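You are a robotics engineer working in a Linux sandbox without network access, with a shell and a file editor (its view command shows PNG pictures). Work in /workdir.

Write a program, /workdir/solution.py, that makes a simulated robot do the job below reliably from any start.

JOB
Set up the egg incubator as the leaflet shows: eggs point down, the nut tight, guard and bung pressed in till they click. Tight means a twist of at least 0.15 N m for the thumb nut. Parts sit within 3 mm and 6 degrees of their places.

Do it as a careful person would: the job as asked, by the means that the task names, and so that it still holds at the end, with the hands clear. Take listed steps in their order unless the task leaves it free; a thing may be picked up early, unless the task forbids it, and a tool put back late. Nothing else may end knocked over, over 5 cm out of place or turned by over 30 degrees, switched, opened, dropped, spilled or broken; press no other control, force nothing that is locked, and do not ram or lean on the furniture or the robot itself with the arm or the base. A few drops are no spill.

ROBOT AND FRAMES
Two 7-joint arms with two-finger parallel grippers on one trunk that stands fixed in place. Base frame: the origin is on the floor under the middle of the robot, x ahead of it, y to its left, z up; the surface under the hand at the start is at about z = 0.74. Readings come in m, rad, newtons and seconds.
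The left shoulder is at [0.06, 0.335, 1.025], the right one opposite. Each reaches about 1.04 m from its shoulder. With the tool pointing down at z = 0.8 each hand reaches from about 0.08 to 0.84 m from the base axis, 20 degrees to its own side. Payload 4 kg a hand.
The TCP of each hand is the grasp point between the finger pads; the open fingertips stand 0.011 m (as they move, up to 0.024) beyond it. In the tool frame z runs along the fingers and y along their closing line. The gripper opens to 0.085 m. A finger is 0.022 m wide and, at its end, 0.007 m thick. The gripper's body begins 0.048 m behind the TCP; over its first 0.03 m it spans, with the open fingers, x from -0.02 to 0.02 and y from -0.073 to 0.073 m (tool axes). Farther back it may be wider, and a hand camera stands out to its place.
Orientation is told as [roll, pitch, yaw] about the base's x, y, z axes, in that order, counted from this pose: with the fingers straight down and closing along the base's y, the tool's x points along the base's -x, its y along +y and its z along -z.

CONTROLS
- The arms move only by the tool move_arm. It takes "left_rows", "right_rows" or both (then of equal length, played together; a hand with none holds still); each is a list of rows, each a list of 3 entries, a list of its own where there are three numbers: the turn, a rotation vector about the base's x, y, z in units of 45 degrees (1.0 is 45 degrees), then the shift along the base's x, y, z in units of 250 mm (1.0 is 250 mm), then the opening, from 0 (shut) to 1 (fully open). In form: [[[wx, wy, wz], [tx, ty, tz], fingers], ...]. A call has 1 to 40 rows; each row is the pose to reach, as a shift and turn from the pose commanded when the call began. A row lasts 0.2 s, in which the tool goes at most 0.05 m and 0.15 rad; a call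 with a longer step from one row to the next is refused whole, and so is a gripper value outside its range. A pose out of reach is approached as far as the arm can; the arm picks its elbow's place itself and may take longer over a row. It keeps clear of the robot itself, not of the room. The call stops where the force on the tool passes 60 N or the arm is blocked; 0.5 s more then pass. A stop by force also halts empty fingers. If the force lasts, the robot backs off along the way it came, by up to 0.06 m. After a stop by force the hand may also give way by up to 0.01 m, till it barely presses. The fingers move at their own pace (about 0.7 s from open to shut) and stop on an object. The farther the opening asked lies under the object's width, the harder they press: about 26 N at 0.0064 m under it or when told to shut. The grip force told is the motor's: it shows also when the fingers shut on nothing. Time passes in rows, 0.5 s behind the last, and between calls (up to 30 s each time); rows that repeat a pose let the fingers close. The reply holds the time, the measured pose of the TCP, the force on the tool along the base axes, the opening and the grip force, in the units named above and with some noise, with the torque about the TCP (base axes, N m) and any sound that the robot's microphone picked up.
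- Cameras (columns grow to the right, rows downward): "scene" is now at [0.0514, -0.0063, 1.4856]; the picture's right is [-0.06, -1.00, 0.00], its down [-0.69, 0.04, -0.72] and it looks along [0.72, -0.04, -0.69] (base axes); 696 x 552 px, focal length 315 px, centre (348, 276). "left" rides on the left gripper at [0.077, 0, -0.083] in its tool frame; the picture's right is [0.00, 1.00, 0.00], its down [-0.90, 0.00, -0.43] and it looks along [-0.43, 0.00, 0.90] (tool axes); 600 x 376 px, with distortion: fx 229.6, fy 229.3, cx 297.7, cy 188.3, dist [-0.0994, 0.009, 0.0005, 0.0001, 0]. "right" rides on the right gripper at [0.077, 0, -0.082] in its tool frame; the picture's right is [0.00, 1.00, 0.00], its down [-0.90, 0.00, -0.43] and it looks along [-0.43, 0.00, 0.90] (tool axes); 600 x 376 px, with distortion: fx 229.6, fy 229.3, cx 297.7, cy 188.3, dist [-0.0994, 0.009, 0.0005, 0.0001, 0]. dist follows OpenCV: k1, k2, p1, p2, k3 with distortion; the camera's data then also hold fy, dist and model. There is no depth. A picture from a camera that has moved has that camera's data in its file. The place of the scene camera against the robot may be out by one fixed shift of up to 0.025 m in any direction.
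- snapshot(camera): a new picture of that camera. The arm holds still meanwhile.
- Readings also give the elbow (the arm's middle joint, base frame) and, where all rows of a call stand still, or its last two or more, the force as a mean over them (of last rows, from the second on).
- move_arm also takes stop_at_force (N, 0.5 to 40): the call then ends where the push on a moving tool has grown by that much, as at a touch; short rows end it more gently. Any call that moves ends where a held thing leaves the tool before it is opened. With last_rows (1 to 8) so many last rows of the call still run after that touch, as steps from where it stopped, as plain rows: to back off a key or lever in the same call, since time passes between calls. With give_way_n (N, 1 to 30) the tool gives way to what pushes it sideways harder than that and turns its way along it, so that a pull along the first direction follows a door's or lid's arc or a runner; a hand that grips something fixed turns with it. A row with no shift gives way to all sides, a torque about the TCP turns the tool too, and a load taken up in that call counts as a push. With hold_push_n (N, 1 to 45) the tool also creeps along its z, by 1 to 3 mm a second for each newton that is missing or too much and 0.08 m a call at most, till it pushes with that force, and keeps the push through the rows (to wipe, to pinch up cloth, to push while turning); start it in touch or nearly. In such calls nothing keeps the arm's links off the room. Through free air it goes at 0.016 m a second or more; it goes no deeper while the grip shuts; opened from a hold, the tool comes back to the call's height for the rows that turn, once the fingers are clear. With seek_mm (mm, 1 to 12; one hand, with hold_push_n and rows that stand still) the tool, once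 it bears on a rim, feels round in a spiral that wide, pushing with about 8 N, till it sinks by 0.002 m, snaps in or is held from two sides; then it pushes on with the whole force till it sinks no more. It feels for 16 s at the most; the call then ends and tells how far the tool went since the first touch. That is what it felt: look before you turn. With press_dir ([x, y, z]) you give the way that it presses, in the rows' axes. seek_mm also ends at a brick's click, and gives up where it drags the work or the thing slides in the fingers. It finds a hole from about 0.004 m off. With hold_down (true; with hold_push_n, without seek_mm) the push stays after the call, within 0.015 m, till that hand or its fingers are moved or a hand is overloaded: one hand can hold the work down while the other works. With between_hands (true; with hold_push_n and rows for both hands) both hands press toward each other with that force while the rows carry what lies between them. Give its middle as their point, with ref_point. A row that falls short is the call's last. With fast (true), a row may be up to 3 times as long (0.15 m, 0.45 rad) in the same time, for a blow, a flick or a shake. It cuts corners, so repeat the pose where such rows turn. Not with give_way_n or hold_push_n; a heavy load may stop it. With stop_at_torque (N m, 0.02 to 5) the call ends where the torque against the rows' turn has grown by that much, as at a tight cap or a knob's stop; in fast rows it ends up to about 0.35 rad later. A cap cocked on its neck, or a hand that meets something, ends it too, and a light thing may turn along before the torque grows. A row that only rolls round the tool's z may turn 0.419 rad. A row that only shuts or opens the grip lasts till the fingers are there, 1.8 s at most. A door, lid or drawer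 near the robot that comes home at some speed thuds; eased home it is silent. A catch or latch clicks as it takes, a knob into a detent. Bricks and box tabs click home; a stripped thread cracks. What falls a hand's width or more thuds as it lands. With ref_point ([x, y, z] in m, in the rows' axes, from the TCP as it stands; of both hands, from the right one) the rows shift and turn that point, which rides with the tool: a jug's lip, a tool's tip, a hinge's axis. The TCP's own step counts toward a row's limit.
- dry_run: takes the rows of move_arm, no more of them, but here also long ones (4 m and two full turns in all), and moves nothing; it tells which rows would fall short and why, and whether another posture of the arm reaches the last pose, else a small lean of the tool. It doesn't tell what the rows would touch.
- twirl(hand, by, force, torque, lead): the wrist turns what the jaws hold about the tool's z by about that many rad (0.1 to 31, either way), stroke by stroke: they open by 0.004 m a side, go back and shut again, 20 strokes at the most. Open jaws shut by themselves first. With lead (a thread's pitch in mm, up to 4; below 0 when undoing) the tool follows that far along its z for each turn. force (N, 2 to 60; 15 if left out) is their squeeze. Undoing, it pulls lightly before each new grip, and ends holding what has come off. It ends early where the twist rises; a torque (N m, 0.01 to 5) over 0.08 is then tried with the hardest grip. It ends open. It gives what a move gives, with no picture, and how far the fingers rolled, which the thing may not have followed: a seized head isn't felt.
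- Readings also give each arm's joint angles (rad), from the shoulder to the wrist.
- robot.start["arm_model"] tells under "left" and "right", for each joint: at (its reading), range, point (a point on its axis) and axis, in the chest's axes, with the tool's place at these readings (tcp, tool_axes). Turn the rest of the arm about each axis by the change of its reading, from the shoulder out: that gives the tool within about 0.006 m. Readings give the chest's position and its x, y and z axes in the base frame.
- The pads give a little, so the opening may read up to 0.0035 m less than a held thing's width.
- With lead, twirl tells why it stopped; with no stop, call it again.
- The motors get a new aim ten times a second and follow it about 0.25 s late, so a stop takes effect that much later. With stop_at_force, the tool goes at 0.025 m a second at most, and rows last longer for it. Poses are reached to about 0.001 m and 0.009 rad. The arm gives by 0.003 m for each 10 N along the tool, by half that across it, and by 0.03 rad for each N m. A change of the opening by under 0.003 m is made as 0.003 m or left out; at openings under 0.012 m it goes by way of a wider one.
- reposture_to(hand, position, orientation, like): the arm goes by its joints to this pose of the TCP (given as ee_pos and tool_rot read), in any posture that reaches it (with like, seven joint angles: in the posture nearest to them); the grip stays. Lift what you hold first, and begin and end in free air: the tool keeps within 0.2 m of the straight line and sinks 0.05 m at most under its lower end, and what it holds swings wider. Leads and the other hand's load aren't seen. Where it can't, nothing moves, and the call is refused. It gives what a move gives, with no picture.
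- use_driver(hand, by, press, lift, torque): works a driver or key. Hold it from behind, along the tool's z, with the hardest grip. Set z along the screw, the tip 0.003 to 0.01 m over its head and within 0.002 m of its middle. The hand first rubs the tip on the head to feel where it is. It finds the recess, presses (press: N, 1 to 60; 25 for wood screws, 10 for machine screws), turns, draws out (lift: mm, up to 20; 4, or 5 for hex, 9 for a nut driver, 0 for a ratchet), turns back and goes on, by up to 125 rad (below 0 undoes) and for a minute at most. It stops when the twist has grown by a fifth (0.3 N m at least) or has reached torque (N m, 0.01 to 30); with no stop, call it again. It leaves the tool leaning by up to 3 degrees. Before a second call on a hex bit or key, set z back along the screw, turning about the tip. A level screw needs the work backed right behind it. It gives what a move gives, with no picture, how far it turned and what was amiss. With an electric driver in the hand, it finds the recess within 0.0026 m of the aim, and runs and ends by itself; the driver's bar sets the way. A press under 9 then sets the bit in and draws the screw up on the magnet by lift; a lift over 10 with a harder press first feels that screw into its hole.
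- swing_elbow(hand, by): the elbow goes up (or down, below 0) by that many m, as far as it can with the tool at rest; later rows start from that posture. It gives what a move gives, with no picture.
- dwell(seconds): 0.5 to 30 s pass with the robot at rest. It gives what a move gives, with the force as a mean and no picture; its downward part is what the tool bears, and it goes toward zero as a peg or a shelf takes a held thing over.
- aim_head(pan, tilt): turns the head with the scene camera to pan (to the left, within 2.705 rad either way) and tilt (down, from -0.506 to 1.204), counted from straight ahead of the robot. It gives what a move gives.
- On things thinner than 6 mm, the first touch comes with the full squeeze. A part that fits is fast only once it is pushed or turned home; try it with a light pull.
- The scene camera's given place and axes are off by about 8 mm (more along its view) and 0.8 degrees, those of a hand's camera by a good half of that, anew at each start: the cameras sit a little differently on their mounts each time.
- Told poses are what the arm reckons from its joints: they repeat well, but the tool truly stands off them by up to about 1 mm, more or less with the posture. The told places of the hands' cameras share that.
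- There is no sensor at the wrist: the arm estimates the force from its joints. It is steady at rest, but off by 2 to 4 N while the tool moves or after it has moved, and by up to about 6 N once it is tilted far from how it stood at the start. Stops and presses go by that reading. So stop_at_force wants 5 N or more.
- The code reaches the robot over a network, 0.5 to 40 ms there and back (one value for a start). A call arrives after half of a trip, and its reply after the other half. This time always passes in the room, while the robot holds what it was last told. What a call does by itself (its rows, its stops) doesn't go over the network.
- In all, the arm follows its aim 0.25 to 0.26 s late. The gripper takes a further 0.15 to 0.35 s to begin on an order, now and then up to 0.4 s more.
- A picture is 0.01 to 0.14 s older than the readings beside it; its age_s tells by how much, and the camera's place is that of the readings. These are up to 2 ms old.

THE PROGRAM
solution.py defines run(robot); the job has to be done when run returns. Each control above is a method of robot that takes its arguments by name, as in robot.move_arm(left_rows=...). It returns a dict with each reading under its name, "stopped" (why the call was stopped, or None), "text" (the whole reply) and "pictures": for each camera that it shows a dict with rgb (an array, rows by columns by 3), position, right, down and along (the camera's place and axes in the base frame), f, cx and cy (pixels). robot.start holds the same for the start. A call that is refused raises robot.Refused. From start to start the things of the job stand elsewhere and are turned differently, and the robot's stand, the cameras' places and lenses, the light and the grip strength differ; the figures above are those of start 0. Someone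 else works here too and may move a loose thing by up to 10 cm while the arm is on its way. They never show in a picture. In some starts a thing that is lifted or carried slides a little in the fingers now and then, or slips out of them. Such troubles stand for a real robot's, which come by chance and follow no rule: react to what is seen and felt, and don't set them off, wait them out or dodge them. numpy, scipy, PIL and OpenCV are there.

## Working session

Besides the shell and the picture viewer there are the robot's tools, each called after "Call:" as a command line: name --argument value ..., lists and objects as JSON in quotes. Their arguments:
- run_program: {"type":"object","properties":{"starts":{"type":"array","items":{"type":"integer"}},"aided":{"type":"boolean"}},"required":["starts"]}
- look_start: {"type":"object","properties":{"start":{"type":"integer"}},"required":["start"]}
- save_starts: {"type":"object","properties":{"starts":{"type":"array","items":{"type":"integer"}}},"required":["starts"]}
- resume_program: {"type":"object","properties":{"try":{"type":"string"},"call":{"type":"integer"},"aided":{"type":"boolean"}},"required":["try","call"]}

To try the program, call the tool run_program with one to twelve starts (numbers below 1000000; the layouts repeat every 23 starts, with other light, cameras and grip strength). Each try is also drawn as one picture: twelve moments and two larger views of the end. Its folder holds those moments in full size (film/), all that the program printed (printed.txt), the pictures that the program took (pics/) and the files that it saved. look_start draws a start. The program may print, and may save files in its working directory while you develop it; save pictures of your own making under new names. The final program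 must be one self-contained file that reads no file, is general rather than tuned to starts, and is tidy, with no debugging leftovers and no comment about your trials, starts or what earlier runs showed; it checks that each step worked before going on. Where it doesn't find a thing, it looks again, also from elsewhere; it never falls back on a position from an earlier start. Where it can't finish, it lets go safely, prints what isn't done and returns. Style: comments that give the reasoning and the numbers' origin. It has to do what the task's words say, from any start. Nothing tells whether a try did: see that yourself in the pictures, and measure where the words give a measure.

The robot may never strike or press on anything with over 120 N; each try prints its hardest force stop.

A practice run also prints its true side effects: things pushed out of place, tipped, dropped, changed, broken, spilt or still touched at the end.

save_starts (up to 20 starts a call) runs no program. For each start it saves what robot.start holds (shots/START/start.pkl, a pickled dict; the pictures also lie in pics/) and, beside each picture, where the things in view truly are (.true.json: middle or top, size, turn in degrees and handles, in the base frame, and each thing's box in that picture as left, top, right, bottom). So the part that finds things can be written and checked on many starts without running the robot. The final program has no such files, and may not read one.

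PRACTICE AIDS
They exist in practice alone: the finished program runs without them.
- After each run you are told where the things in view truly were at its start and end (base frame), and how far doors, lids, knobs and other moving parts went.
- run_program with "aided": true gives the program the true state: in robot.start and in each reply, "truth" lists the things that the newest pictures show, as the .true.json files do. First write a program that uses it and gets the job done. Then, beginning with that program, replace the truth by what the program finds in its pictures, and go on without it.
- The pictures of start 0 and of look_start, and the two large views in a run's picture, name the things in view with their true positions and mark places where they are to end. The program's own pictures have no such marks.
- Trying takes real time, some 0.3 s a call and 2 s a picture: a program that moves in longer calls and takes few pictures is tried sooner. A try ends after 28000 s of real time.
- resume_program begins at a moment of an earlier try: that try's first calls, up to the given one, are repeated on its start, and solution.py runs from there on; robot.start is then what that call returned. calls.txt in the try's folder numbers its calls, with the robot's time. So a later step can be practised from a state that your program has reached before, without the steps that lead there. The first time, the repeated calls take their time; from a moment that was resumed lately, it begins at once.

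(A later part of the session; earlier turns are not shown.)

View /workdir/pics/m1.png

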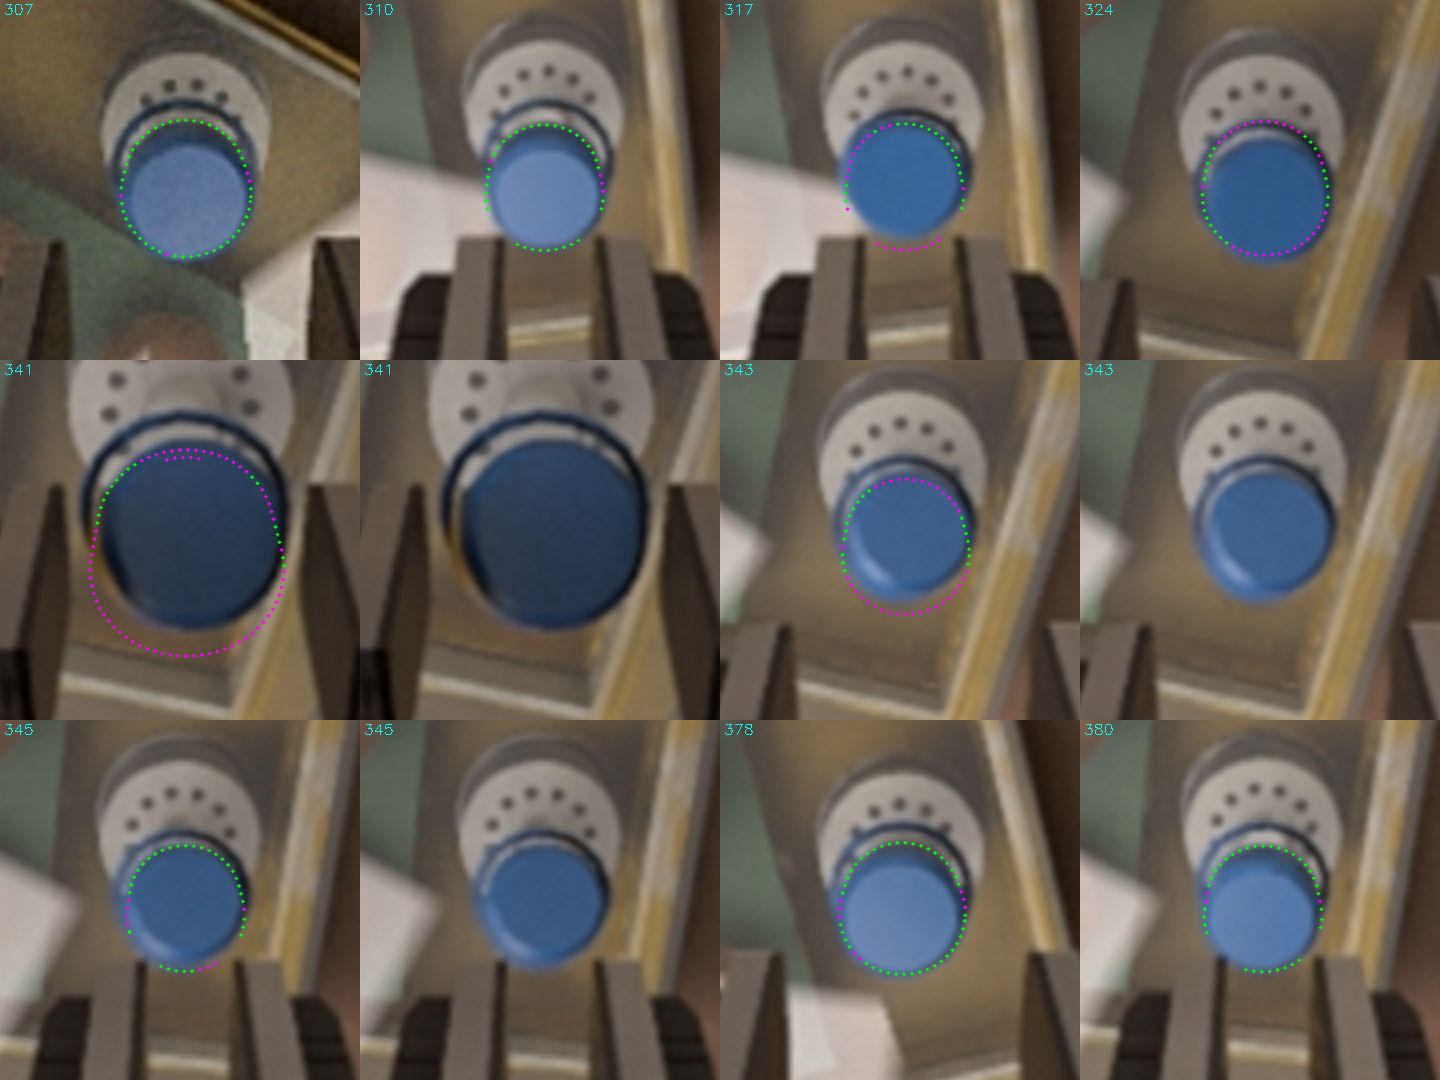

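```bash
cd /workdir && ls && wc -l src/*.py && cat src/p4_job.py
```

```text
__pycache__
build.sh
dev
log.txt
pics
runs
shots
solution.py
src
src_013
src_014
src_017
src_019
start0
tab.py
   139 src/dev_hooks.py
   310 src/p1_shapes.py
   534 src/p2_vision.py
   441 src/p3_arm.py
   603 src/p4_job.py
  2027 total


# ---------------------------------------------------------------------------------------------------------------
# The job
# ---------------------------------------------------------------------------------------------------------------

PARTS = {'plate': 1, 'cover': 1, 'stand': 1, 'pot': 1, 'guard': 1, 'nut': 1, 'bung': 1, 'egg': 6, 'block': 1,
         'thermometer': 1}

# For each part (mm): what holds it; where on that its foot ends; and three heights above that place: where it
# can first meet its holder, below which it is surely caught, and where it rests till it is pressed or turned home.
SEATS = {'pot': ('base', [(-100, 0, 22)], (8, 5.5, 0)),
         'guard': ('pot', [(0, 0, 30)], (6, 4.2, 2)),
         'plate': ('base', [(30, 0, 42)], (22, 6, 0)),
         'nut': ('base', [(61, 0, 48)], (16, 12, 7)),
         'egg': ('plate', [(x, y, -11.5) for x, y in EGG_HOLES], (10, 3, 0)),
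         'cover': ('base', [(0, 0, 42)], (9, 5, 0)),
         'bung': ('cover', [(-100, 0, 62)], (9, 11, 7)),
         'thermometer': ('cover', [(95, 0, 35)], (33, 20, 0))}

# From 0.23 m up a picture spans some 0.5 by 0.3 m, so these spots cover the table within reach twice over.
SURVEY = {'right': [(0.39, -0.45), (0.62, -0.55), (0.70, -0.33), (0.63, -0.12), (0.39, -0.13)],
          'left': [(0.41, 0.36), (0.68, 0.33), (0.63, 0.10), (0.39, 0.10)]}

TOPS = {'plate': 6, 'base': 22, 'stand': 30, 'cover': 68}       # mm: level faces that a dropped part may stay on

TIGHT = 0.22        # N m: the 0.15 asked for, and half as much again for the error of the wrist's estimate
THREAD_PITCH = 1    # mm, of an M6 stud


class Seat(Thing):
    """A part's place in the incubator, which goes along with its holder."""

    def __init__(self, kind, holder, place, reluctance=0):
        super().__init__(kind, holder.R, holder.at(*place))
        self.holder, self.place, self.reluctance = holder, place, reluctance
        self.entry, self.caught, self.proud = np.array(SEATS[kind][2]) * MM

    def renewed(self):
        return Seat(self.kind, self.holder, self.place)

    def released(self):
        """Where the fingers let go. Leaning ones would touch the cover before the thermometer's head does,
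        so its stem slides the last 8 mm by itself."""
        return Thing(self.kind, self.R, self.p + (8 * MM if self.kind == 'thermometer' else self.proud) * UP)

    def holds(self, part, proud=0):
        """Whether the part is here, with a margin on the 3 mm and 6 degrees asked for."""
        off = part.middle - self.middle
        off[2] -= np.clip(off[2], 0, proud)
        angle = part.tilt if is_round(part.kind) else np.linalg.norm(rotation_between(self.R, part.R))
        slack = 2 if proud else 1       # a part that has yet to be pressed or turned home may sit askew
        return max(np.hypot(*off[:2]), abs(off[2])) < 2.2 * MM * slack and angle < 4 * DEG * slack


class Job:
    def __init__(self, robot):
        self.arms = [Arm(robot, side) for side in ('right', 'left')]
        self.things = []        # all that is known to be on the table or in the incubator, but not what is held
        self.built = []         # the base and the parts that are in place
        self.area = REACH       # where things are looked for
        self.task, self.busy, self.spot = None, self.arms[0], None      # the kind worked on, by which arm, and where
        self.failed = []        # tool poses with which a part could not be taken or brought in
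        self.twists = itertools.cycle((20, 145, -60, 90))       # each new search looks from another side

    # ---- Finding things

    def go(self, arm, R, p):
        for other in self.arms:
            if other is not arm:
                other.park(self.things)
        arm.check_load()
        arm.travel(R, p, self.things)

    def view_from(self, arm, xy, height, twist):
        """A picture from above xy, or from as near as the arm gets; twist 0 has the camera on the far side."""
        away = np.asarray(xy)[:2] - arm.shoulder[:2]
        R = tool_axes([0, 0, np.arctan2(away[1], away[0]) + np.pi - arm.outward * twist * DEG])
        if not arm.load:
            arm.asked = FULL_OPENING
        points = arm.points()
        for back, up in sorted(itertools.product(np.arange(0, 0.7, 0.01), np.arange(0, 0.13, 0.02)), key=sum):
            distance = max(np.linalg.norm(away) - back, 0.35)
            p = np.r_[arm.shoulder[:2] + distance * unit(away), TABLE + height + up]
            if arm.posture(R, p)[0] < 0.712 and crowding(R[None], p[None], points, self.things) < 0.2:
                break
        self.go(arm, R, p)
        return arm.look()

    def views_of(self, point, height):
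        """Two pictures of a point from different sides; of a thing that is hard to see, from new sides each time."""
        arm, twist = self.nearer_arm(point), next(self.twists)
        return [self.view_from(arm, point, height, side) for side in (twist, twist - 120 * np.sign(twist))]

    def nearer_arm(self, point):
        return min(self.arms, key=lambda arm: np.linalg.norm(point - arm.shoulder) + 0.1 * arm.parked - bool(arm.load))

    def sweep(self, arm, twist):
        return [self.view_from(arm, xy, 0.23, twist) for xy in SURVEY[arm.side]]

    def calibrate(self, arm):
        """Sweeps the table and learns how the camera really sits, from close pictures of the base from three sides."""
        for twist in (145, 90, 30):
            views = self.sweep(arm, twist)
            learn_table_colour(views)
            self.things = self.things or find_leaflet(views)
            for base in search('base', views, [], self.area)[:1]:
                close = [self.view_from(arm, base.p, 0.13, side) for side in (140, 50, -40)]
                if fit(base, close + best_views(views, base.middle, 2), reaches=(14, 10, 6, 4, 2.5, 1.5),
                       calibrate=True) > 0.65:
                    arm.camera.calibrated = True
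                    return base, views + close
                arm.camera.mount = np.zeros(6)
        raise Trouble('the base is nowhere to be seen')

    def missing(self):
        known = [thing.kind for thing in self.things + [arm.load for arm in self.arms if arm.load]]
        return {kind: count - known.count(kind) for kind, count in PARTS.items() if known.count(kind) < count}

    def parts_missing(self):
        return any(kind in SEATS for kind in self.missing())

    def unbuilt(self, kind):
        return [thing for thing in self.things if thing.kind == kind and thing not in self.built]

    def search_missing(self, views, area=True, kinds=PARTS, lift=0):
        """Takes note of what the views show for sure, and looks closer at what they only hint at."""
        hints, area = [], self.area & area
        for kind, count in self.missing().items():
            if kind not in kinds:
                continue
            found = self.search_seats(kind, views) + search(kind, views, self.things, area, count, lift)
            if kind == self.task and not is_round(kind) and not any(t.score > 0.65 for t in found):
                found = sorted(found + search_leaning(kind, views, self.things, area), key=lambda t: -t.score)
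            # How a thing lies, if it doesn't stand upright, shows only from close by.
            self.things += [t for t in found if sure(t, FROM_AFAR * (kind in SEATS)) and t.tilt < 0.5][:count]
            hints += [t for t in found if kind in SEATS and t not in self.things and enough(t, -0.12)]
        for hint in hints:
            if hint.kind in self.missing():
                self.look_closer(hint, views, lift)

    def search_seats(self, kind, views):
        """A part that has been lost from sight may be in its seat after all."""
        parts = [Thing(kind, seat.R, seat.p + seat.proud * UP) for seat in self.free_seats(kind)
                 if kind == self.task and all(part.distance(seat.middle) > 0 for part in self.unbuilt(kind))]
        for part in parts:
            fit_either_end(part, best_views(views, part.middle), self.things, (4, 2.5, 1.5), loose(2, 2, 2))
        return [part for part in parts if enough(part, FROM_NEAR)]

    def look_closer(self, hint, views, lift):
        views = self.views_of(hint.middle, hint.middle[2] - TABLE + 0.1) + best_views(views, hint.middle, 1)
        area = self.area & around(hint.middle, hint.shape.radius + 0.02)
        found = self.search_seats(hint.kind, views) + search(hint.kind, views, self.things, area, 1, lift)
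        # A thing that has fallen may lean on another, but that has to fit clearly better.
        leaning = [fit_leaning(thing, views, self.things) for thing in found[:1] + [hint]]
        best = max(found[:1] + leaning, key=lambda thing: thing.score - 0.12 * (thing in leaning))
        if sure(best, FROM_NEAR):
            self.things.append(best)

    def survey(self):
        views = []
        for arm in self.arms:
            base, seen = self.calibrate(arm)
            views += seen
        self.built, self.things, self.area = [base], [base] + find_leaflet(views), REACH & find_table(views)
        self.search_missing(views)
        self.search_table(views)

    def search_table(self, views):
        twist = next(self.twists)
        for arm in sorted(self.arms, key=lambda arm: arm.parked):
            if self.parts_missing():
                views = views + self.sweep(arm, twist)
                self.search_missing(views)

    def search_tops(self, point):
        """If the part in work isn't on the table, it may have fallen onto something near the point."""
        for thing in [t for t in self.things if t.kind in TOPS and np.linalg.norm(t.middle - point) < 0.3]:
            if self.task in self.missing() and is_round(self.task):
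                lift = thing.p[2] + TOPS[thing.kind] * MM - TABLE
                views = self.views_of(thing.middle, lift + 0.14)
                self.search_missing(views, around(thing.middle, thing.shape.radius), [self.task], lift)

    def refitted(self, thing, views, freedom=None):
        """The thing as these views show it, or None if it isn't within a few millimetres of where it was."""
        others, poses = [t for t in self.things if t is not thing], [thing.copy() for _ in range(3)]
        rate(poses[0], views, others)
        if poses[0].seen < 0.1:
            return poses[0]        # nothing speaks against it
        # A wide search finds it farther off, a narrow one isn't led astray by other edges.
        fit(poses[1], views, others, (6, 4, 2.5, 1.5), freedom)
        fit(poses[2], views, others, (2.5, 1.5, 1.5), freedom)
        best = max(poses[1:], key=lambda pose: pose.evidence)
        return best if enough(best) and np.linalg.norm(best.middle - thing.middle) < 6 * MM else None

    def still_there(self, thing, views, freedom=None):
        """Tells whether the views show the thing where it was, and if so takes its exact place from them."""
        pose = self.refitted(thing, views, freedom)
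        if pose:
            thing.R, thing.p, thing.score = pose.R, pose.p, pose.score
        return pose is not None

    def look_around(self, point):
        """After a surprise: checks what lies round a point, forgets what has gone, and looks for what is missing."""
        arm, views = self.nearer_arm(point), []
        for twist in (110, 0, -110):
            views.append(self.view_from(arm, point, 0.2, twist))
            if len(views) < 2:
                continue
            if not is_round(self.task):     # a fallen plate or cover hides things that haven't moved
                self.search_missing(views, around(point, 0.33), [self.task])
            for thing in [t for t in self.things if t.shape.outlines and t not in self.built]:
                rate(thing, views, self.things)
                if thing.seen > 0.25 and np.linalg.norm(thing.middle - point) < 0.25 \
                        and not self.still_there(thing, best_views(views, thing.middle)):
                    self.things.remove(thing)
            self.follow_incubator(views)
            self.search_missing(views, around(point, 0.33))
            if not self.parts_missing():
                return
        self.search_tops(point)
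        self.search_table(views)

    def follow_incubator(self, views):
        """If the incubator has been moved, all that is built into it has gone along."""
        outer = next((part for part in self.built if part.kind == 'cover'), self.built[0])
        if self.still_there(outer, views):
            return
        local = {part: part.seen_from(outer.R, outer.p) for part in self.built}
        for found in search(outer.kind, views, [], around(outer.p, 0.13), lift=outer.p[2] - TABLE):
            # What tells its ends apart may be hidden by now, but it has been slid, not turned end for end.
            found.shift(np.zeros(3), UP * np.pi * (abs(wrap(found.yaw - outer.yaw)) > np.pi / 2))
            moved = {part: local[part].moved(found.R, found.p) for part in self.built}
            fit(found, views, [moved[part] for part in self.built if part is not outer], (6, 4, 2.5, 1.5))
            if enough(found, FROM_AFAR):
                for part in self.built:
                    part.R, part.p = found.R @ local[part].R, found.p + found.R @ local[part].p
                return

    # ---- Taking, carrying and setting down

    def take(self, plan):
        arm, part = plan.arm, plan.thing
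        arm.asked = plan.width + plan.room
        R, p = plan.tool()
        self.failed.append((R, p))      # till it has worked
        self.go(arm, R, p + HOVER * UP)
        views = [arm.look()]
        if not self.still_there(part, views):
            self.things.remove(part)
            raise Moved(f'the {part.kind} is not where it was')
        R, p = plan.tool()
        arm.descend(R, p, [0.8 * HOVER, 0.65 * HOVER])
        if not arm.move(R, p, 5 * MM, stop_at_force=10):
            raise Trouble(f'the fingers met something on their way to the {part.kind}')
        # The second picture shows the part still between the fingers, and with the first it gives its height too.
        views.append(arm.look())
        if not self.refitted(part, views[1:], on_table(part) + loose(0, 1.5, 2)):
            self.things.remove(part)
            raise Moved(f'the {part.kind} is not between the fingers')
        self.still_there(part, views, on_table(part) + loose(0, 1, 0))
        arm.width, arm.grasp, arm.origin, arm.dropped = plan.width, plan.centre, part, False
        limit = np.array([[1 * MM], [1.2 * DEG]])       # more comes from a shadow on the table, and won't last
        arm.illusion = np.clip(self.apparent_slip(arm, part, views[1]), -limit, limit)
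        R, p = plan.tool()
        if np.linalg.norm(p - arm.p) > 1.2 * MM:
< truncated lines 290-339 >
...urn(np.outer(SPINS if is_round(goal.kind) else [0], UP))
        R = goal.R @ spins @ arm.load.R.T
        cost = arm.effort(R, goal.p - R @ arm.load.p, open_hand(arm.width, ROOM[1]), self.things)
        return spins[np.argmin(cost)], cost.min()

    def tool_for(self, arm, goal, spin, above=0):
        R = goal.R @ spin @ arm.load.R.T
        return R, goal.p + above * UP - R @ arm.load.p

    def let_go(self, arm):
        """Opens the fingers just enough to free the load, and returns it as a thing on the table."""
        part, arm.load = arm.held, None
        arm.set_opening(arm.width + ROOM[1])
        self.things.append(part)
        return part

    def rest(self, arm, place):
        """Puts the load down on the table, for a fresh grip."""
        spin, _ = self.spun_for(arm, place)
        self.go(arm, *self.tool_for(arm, place, spin, HOVER))
        self.look_at_load(arm)
        if not arm.move(*self.tool_for(arm, place, spin, 6 * MM), 4 * MM, stop_at_force=7) \
                and arm.held.p[2] > place.p[2] + 10 * MM:
            raise Trouble(f'something is in the way of putting the {place.kind} down')
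        arm.move(*self.tool_for(arm, place, spin, -1 * MM), 1 * MM, stop_at_force=5)
        part = self.let_go(arm)
        part.R, part.p = place.R, place.p
        arm.rise()

    def set_aside(self, arm):
        """Puts the load down wherever it can rest."""
        places = resting_places(arm.held, self.things, arm.p)
        if all(thing.distance(np.r_[arm.origin.middle[:2], TABLE]) > 20 * MM for thing in self.things):
            places.append(arm.origin)
        self.rest(arm, min(places, key=lambda place: self.spun_for(arm, place)[1] - 5 * (place is arm.origin)))

    def measure_holder(self, seat, views):
        """Each posture of the arm has its own error of about 1 mm, so the holder is measured from this one."""
        holder = seat.holder
        if not self.still_there(holder, views, loose(0.7, 0.3, 0, 0 if is_round(holder.kind) else 0.25)):
            raise Moved(f'the {holder.kind} is not where it was')
        return seat.renewed()

    def insert(self, arm, seat):
        """Lowers the load into its seat, lets go, and measures how it sits."""
        spin, cost = self.spun_for(arm, seat.released())
        if not np.isfinite(cost):
            raise Trouble(f'the {seat.kind} cannot be brought in with this grip')
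        self.spot = seat.middle
        self.go(arm, *self.tool_for(arm, seat, spin, HOVER))
        views = [self.look_at_load(arm)]
        seat = self.measure_holder(seat, views)
        # If the part lands on a rim, it is lifted and tried a little aside, in widening rings; nothing is dragged.
        stride = (2.2 if seat.kind == 'thermometer' else 0.9) * MM
        asides = np.vstack([np.zeros((2, 3)), circle(0, 0, 0, stride, 6), circle(0, 0, 0, 2 * stride, 10)])
        for k, aside in enumerate(asides):
            if not arm.move(*self.tool_for(arm, seat, spin, seat.entry + 14 * MM), 5 * MM, stop_at_force=12) and k == 0:
                raise Trouble(f'something is in the way of the {seat.kind}')
            if k < 2:
                view = self.look_at_load(arm)
                if seat.kind != 'cover':        # whose own edges now lie too close to the base's
                    views.append(view)
                    seat = self.measure_holder(seat, views)
            R, p = self.tool_for(arm, seat, spin)
            arm.descend(R, p + aside, seat.entry + np.array([10, 6.5, 3]) * MM)
            if self.lower(arm, R, p + aside, seat):
                break
        else:
            raise Trouble(f'the {seat.kind} does not go in')
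        part = self.let_go(arm)
        part.R, part.p = seat.R, seat.p + seat.proud * UP
        if seat.kind == 'thermometer':      # for which the tool may lean too far to see the cover well
            arm.rise()
            return self.inspect(part, seat, self.views_of(seat.middle, 0.17))
        views = [arm.look()]
        arm.rise()
        self.inspect(part, seat, views + [arm.look()])

    def lower(self, arm, R, p, seat):
        """Goes down till the load is in or bears on something; tells whether it is in."""
        arm.check_load()
        # A stop takes 0.25 s and the arm's stiffness is 3.3 N/mm at most, so rows of 1 and 2 mm add 4 and 8 N to it.
        gentle = seat.kind in ('egg', 'thermometer')
        end = p + seat.released().p - seat.p - (1 if gentle else 3) * MM * UP
        arm.move(R, end, (1 if gentle else 2) * MM, stop_at_force=5 if gentle else 7)
        return arm.p[2] - p[2] < seat.caught

    def inspect(self, part, seat, views):
        """Measures a part that has been set in; the holder is measured in the same pictures, so errors cancel."""
        if part.kind not in ('guard', 'cover'):     # which hide their holders
            self.measure_holder(seat, views)
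        spin = 0 if is_round(part.kind) else 2
        fit_either_end(part, views, self.things, (6, 4, 2.5, 1.5), loose(3, 2, 5 if part.kind == 'egg' else 1, spin))
        if part.kind == 'egg' and (part.tilt > 2.5 * DEG or part.score < 0.75):
            # From one side only, a tilt toward the camera is underrated.
            views = views + self.views_of(seat.middle, 0.16)
            self.measure_holder(seat, views)
            fit_either_end(part, views, self.things, (8, 6, 4, 2.5, 1.5), loose(3, 2, 12))
        if not enough(part):
            self.things.remove(part)
            raise Trouble(f'the {part.kind} is not to be seen in its place')

    def free_seats(self, kind):
        holder, places, _ = SEATS.get(kind, (None, [], None))
        # The middle holes of the plate come first, while there is room for the fingers beside them.
        seats = [Seat(kind, thing, place, 3 * (place[0] != 0 and kind == 'egg'))
                 for thing in self.built if thing.kind == holder for place in places]
        return [seat for seat in seats if not any(t.kind == kind and t.distance(seat.middle) < 0 for t in self.built)]

    def seated(self, kind):
        """A part of this kind that has been set in well but isn't counted as built yet, with its seat."""
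        return next(((part, seat) for part in self.unbuilt(kind) for seat in self.free_seats(kind)
                     if seat.holds(part, seat.proud)), None)

    def bring(self, kind):
        """Makes one move toward a seat."""
        seats = self.free_seats(kind)
        for arm in self.arms:
            if arm.load:
                return self.insert(arm, min(seats, key=lambda seat: self.spun_for(arm, seat.released())[1]))
        if not self.unbuilt(kind):
            self.spot = self.built[0].middle
            raise Trouble(f'the {kind} was not found')
        # A part that sits badly in a seat is put right before another is brought.
        inside = [part for part in self.unbuilt(kind) if any(part.distance(seat.middle) < 0 for seat in seats)]
        parts = inside or self.unbuilt(kind)
        plan = plan_move(self.arms, parts, seats, self.things, self.failed)
        if not plan:
            self.spot = parts[0].middle
            if inside or not is_round(kind):
                raise Trouble(f'neither hand can take the {kind} where it is')
            return self.draw_out(parts[0])
        self.busy, self.spot = plan.arm, plan.thing.middle
        self.take(plan)
        if isinstance(plan.goal, Seat):
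            self.insert(plan.arm, plan.goal)
        else:
            self.rest(plan.arm, plan.goal)

    def install(self, kind, fasten=None):
        """Works on one part of this kind till it is seen in its seat and, if it has to be fastened, is fast."""
        self.task, trouble = kind, None
        for arm in self.arms:
            arm.clicked = False
        for _ in range(12):
            try:
                if trouble:
                    self.recover(trouble)
                    trouble = None
                if not self.seated(kind):
                    self.bring(kind)
                part, seat = self.seated(kind) or (None, None)
                if part and (not fasten or fasten(part, seat)):
                    part.R = seat.R if is_round(kind) else turn(UP * part.yaw)
                    return self.built.append(part)
            except Trouble as new:
                print(f'Setback: {new}.')
                trouble = new
        raise trouble or Trouble(f'the {kind} is not right')

    def recover(self, trouble):
        """Frees the hand, and takes stock of what lies round the place where things went wrong."""
        arm = self.busy
        if arm.load:
            self.spot = arm.held.middle
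            if arm.lost_load() or arm.opening > arm.width + 3.5 * MM:
                arm.load = None
                arm.set_opening(max(arm.opening, arm.width) + ROOM[1])
        arm.rise(np.clip(TABLE + 0.16 - arm.p[2], 0, HOVER))
        # If only its seat has moved the load is kept, unless it is the cover, which spoils the view.
        if arm.load and (arm.load.kind == 'cover' or not isinstance(trouble, Moved)):
            self.set_aside(arm)
            if not isinstance(trouble, Moved):      # the same grip would end the same way
                self.failed.append((arm.R, arm.p - HOVER * UP))
        if self.spot is not None:
            self.look_around(self.spot)

    # ---- Pressing and turning

    def stand_over(self, part, point, opening, pitches):
        """The best arm and tool pose that has the middle of the fingertips at a point of the part."""
        R = tool_axes([[0, pitch * DEG, spin] for pitch in pitches for spin in SPINS])
        # Leaning fingers touch with the lower edge of their 22 mm wide ends.
        p = point - R[..., 2] * finger_reach(opening) + R[..., 0] * 11 * MM * np.sign(R[:, 2:, 0].round(2))
        others = [thing for thing in self.things if thing is not part]
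        cost = np.array([arm.effort(R, p, hand_points(opening), others) + 0.3 * arm.parked
                         + 10 * (1 + R[:, 2, 2]) for arm in self.arms])
        k, best = np.unravel_index(np.argmin(cost), cost.shape)
        if not np.isfinite(cost[k, best]):
            raise Trouble(f'neither hand reaches the {part.kind}')
        return self.arms[k], R[best], p[best] - part.p

    def come_over(self, part, point, opening, pitches=(0, 8, -8, 16, -16, 24, -24)):
        """Brings a hand to hover over a point of a part; returns it with the pose to go down to."""
        arm, R, offset = self.stand_over(part, point, opening, pitches)
        self.busy, self.spot = arm, part.middle
        arm.asked = opening + ROOM[0]
        self.go(arm, R, part.p + offset + HOVER * UP)
        if not self.still_there(part, [arm.look()], loose(3, 0, 0)):
            raise Moved(f'the {part.kind} is not where it was')
        return arm, R, part.p + offset

    def draw_out(self, part):
        """Where no finger fits beside a part, the fingertips bear lightly on its top and draw it into the open."""
        points, ways = part.points, circle(0, 0, 0, 1, 24)
        ahead = points + ways[:, None, None] * np.array([5, 15, 30])[:, None, None] * MM
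        room = np.min([thing.gap(ahead).min(2) for thing in self.things if thing is not part], 0).sum(1)
        way = ways[np.argmax(room + 8 * MM * ways @ unit(np.array([0.5, 0, TABLE]) - part.p))]
        top = points[points[:, 2] > points[:, 2].max() - 0.5 * MM].mean(0)
        arm, R, p = self.come_over(part, top, 0)
        arm.set_opening(0)
        arm.descend(R, p, [10 * MM, 4 * MM])
        arm.move(R, p - 6 * MM * UP, 1 * MM, stop_at_force=5)
        # A part that rolls goes half as far as the fingers, and so stays under their 22 mm wide ends.
        arm.move(R, arm.p + 30 * MM * way, 2 * MM, hold_push_n=6)
        arm.rise()
        self.things.remove(part)
        self.look_around(part.middle)

    def press_home(self, part, seat):
        """Presses on a push fit with shut fingers till it clicks; if it won't, it is set in afresh."""
        for force in (28, 40):      # push fits take up to 30 N, and the force is known to 4 N
            arm, R, p = self.come_over(part, part.at(0, 0, part.shape.high[2] / MM), 0)
            arm.set_opening(0)
            arm.descend(R, p, [10 * MM, 4 * MM])
            # Arm and pads give 0.6 mm for each newton; the rows go a little farther, so that the force ends the call.
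            arm.move(R, p - (seat.proud + (0.6 * force + 4) * MM) * UP, 1.2 * MM, stop_at_force=force)
            arm.rise()
            if any(arm.clicked for arm in self.arms):
                part.p = seat.p
                return True
        self.bring(part.kind)
        return False

    def tighten(self, nut, seat):
        """Runs the nut down its stud; tells whether it took the torque and is seen to be down on the plate."""
        (_, _, height), width, depth = GRIPS['nut'][0]
        arm, R, p = self.come_over(nut, nut.at(0, 0, height - depth), width * MM, [0])
        arm.descend(R, p, [30 * MM, 20 * MM])
        if not arm.move(R, p, 4 * MM, stop_at_force=10):
            raise Trouble('the fingers met something on their way to the nut')
        # The nut has some 7 turns to go; a call of 12 rad takes five strokes.
        for _ in range(6):
            arm.call('twirl', hand=arm.side, by=12, lead=THREAD_PITCH, torque=TIGHT)
            if arm.stopped:
                break
        tight = 'torque asked for' in (arm.stopped or '')
        nut.p = seat.p + (not tight) * seat.proud / 2 * UP
        arm.asked = arm.opening
        arm.rise()
        self.inspect(nut, seat, [arm.look()])
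        return tight and seat.renewed().holds(nut)

    def finish(self):
        """Leaves the hands empty and clear of the work."""
        for arm in self.arms:
            try:
                if arm.load and not arm.lost_load():
                    self.set_aside(arm)
                arm.load = None
                arm.park(self.things)
            except Trouble as trouble:
                print(f'Could not tidy up: {trouble}.')

    def steps(self):
        return [('finding the parts', self.survey),
                ('the pot', lambda: self.install('pot')),
                ('the guard', lambda: self.install('guard', self.press_home)),
                ('the egg plate', lambda: self.install('plate')),
                ('the thumb nut', lambda: self.install('nut', self.tighten)),
                *[(f'egg {n}', lambda: self.install('egg')) for n in range(1, 7)],
                ('the cover', lambda: self.install('cover')),
                ('the bung', lambda: self.install('bung', self.press_home)),
                ('the thermometer', lambda: self.install('thermometer'))]


def run(robot):
    job = Job(robot)
    steps = job.steps()
    for k, (_, step) in enumerate(steps):
        try:
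            step()
        except Trouble as trouble:
            print(f'Stopped: {trouble}. Not done: {", ".join(name for name, _ in steps[k:])}.')
            break
    else:
        print('The incubator is set up.')
    job.finish()
```

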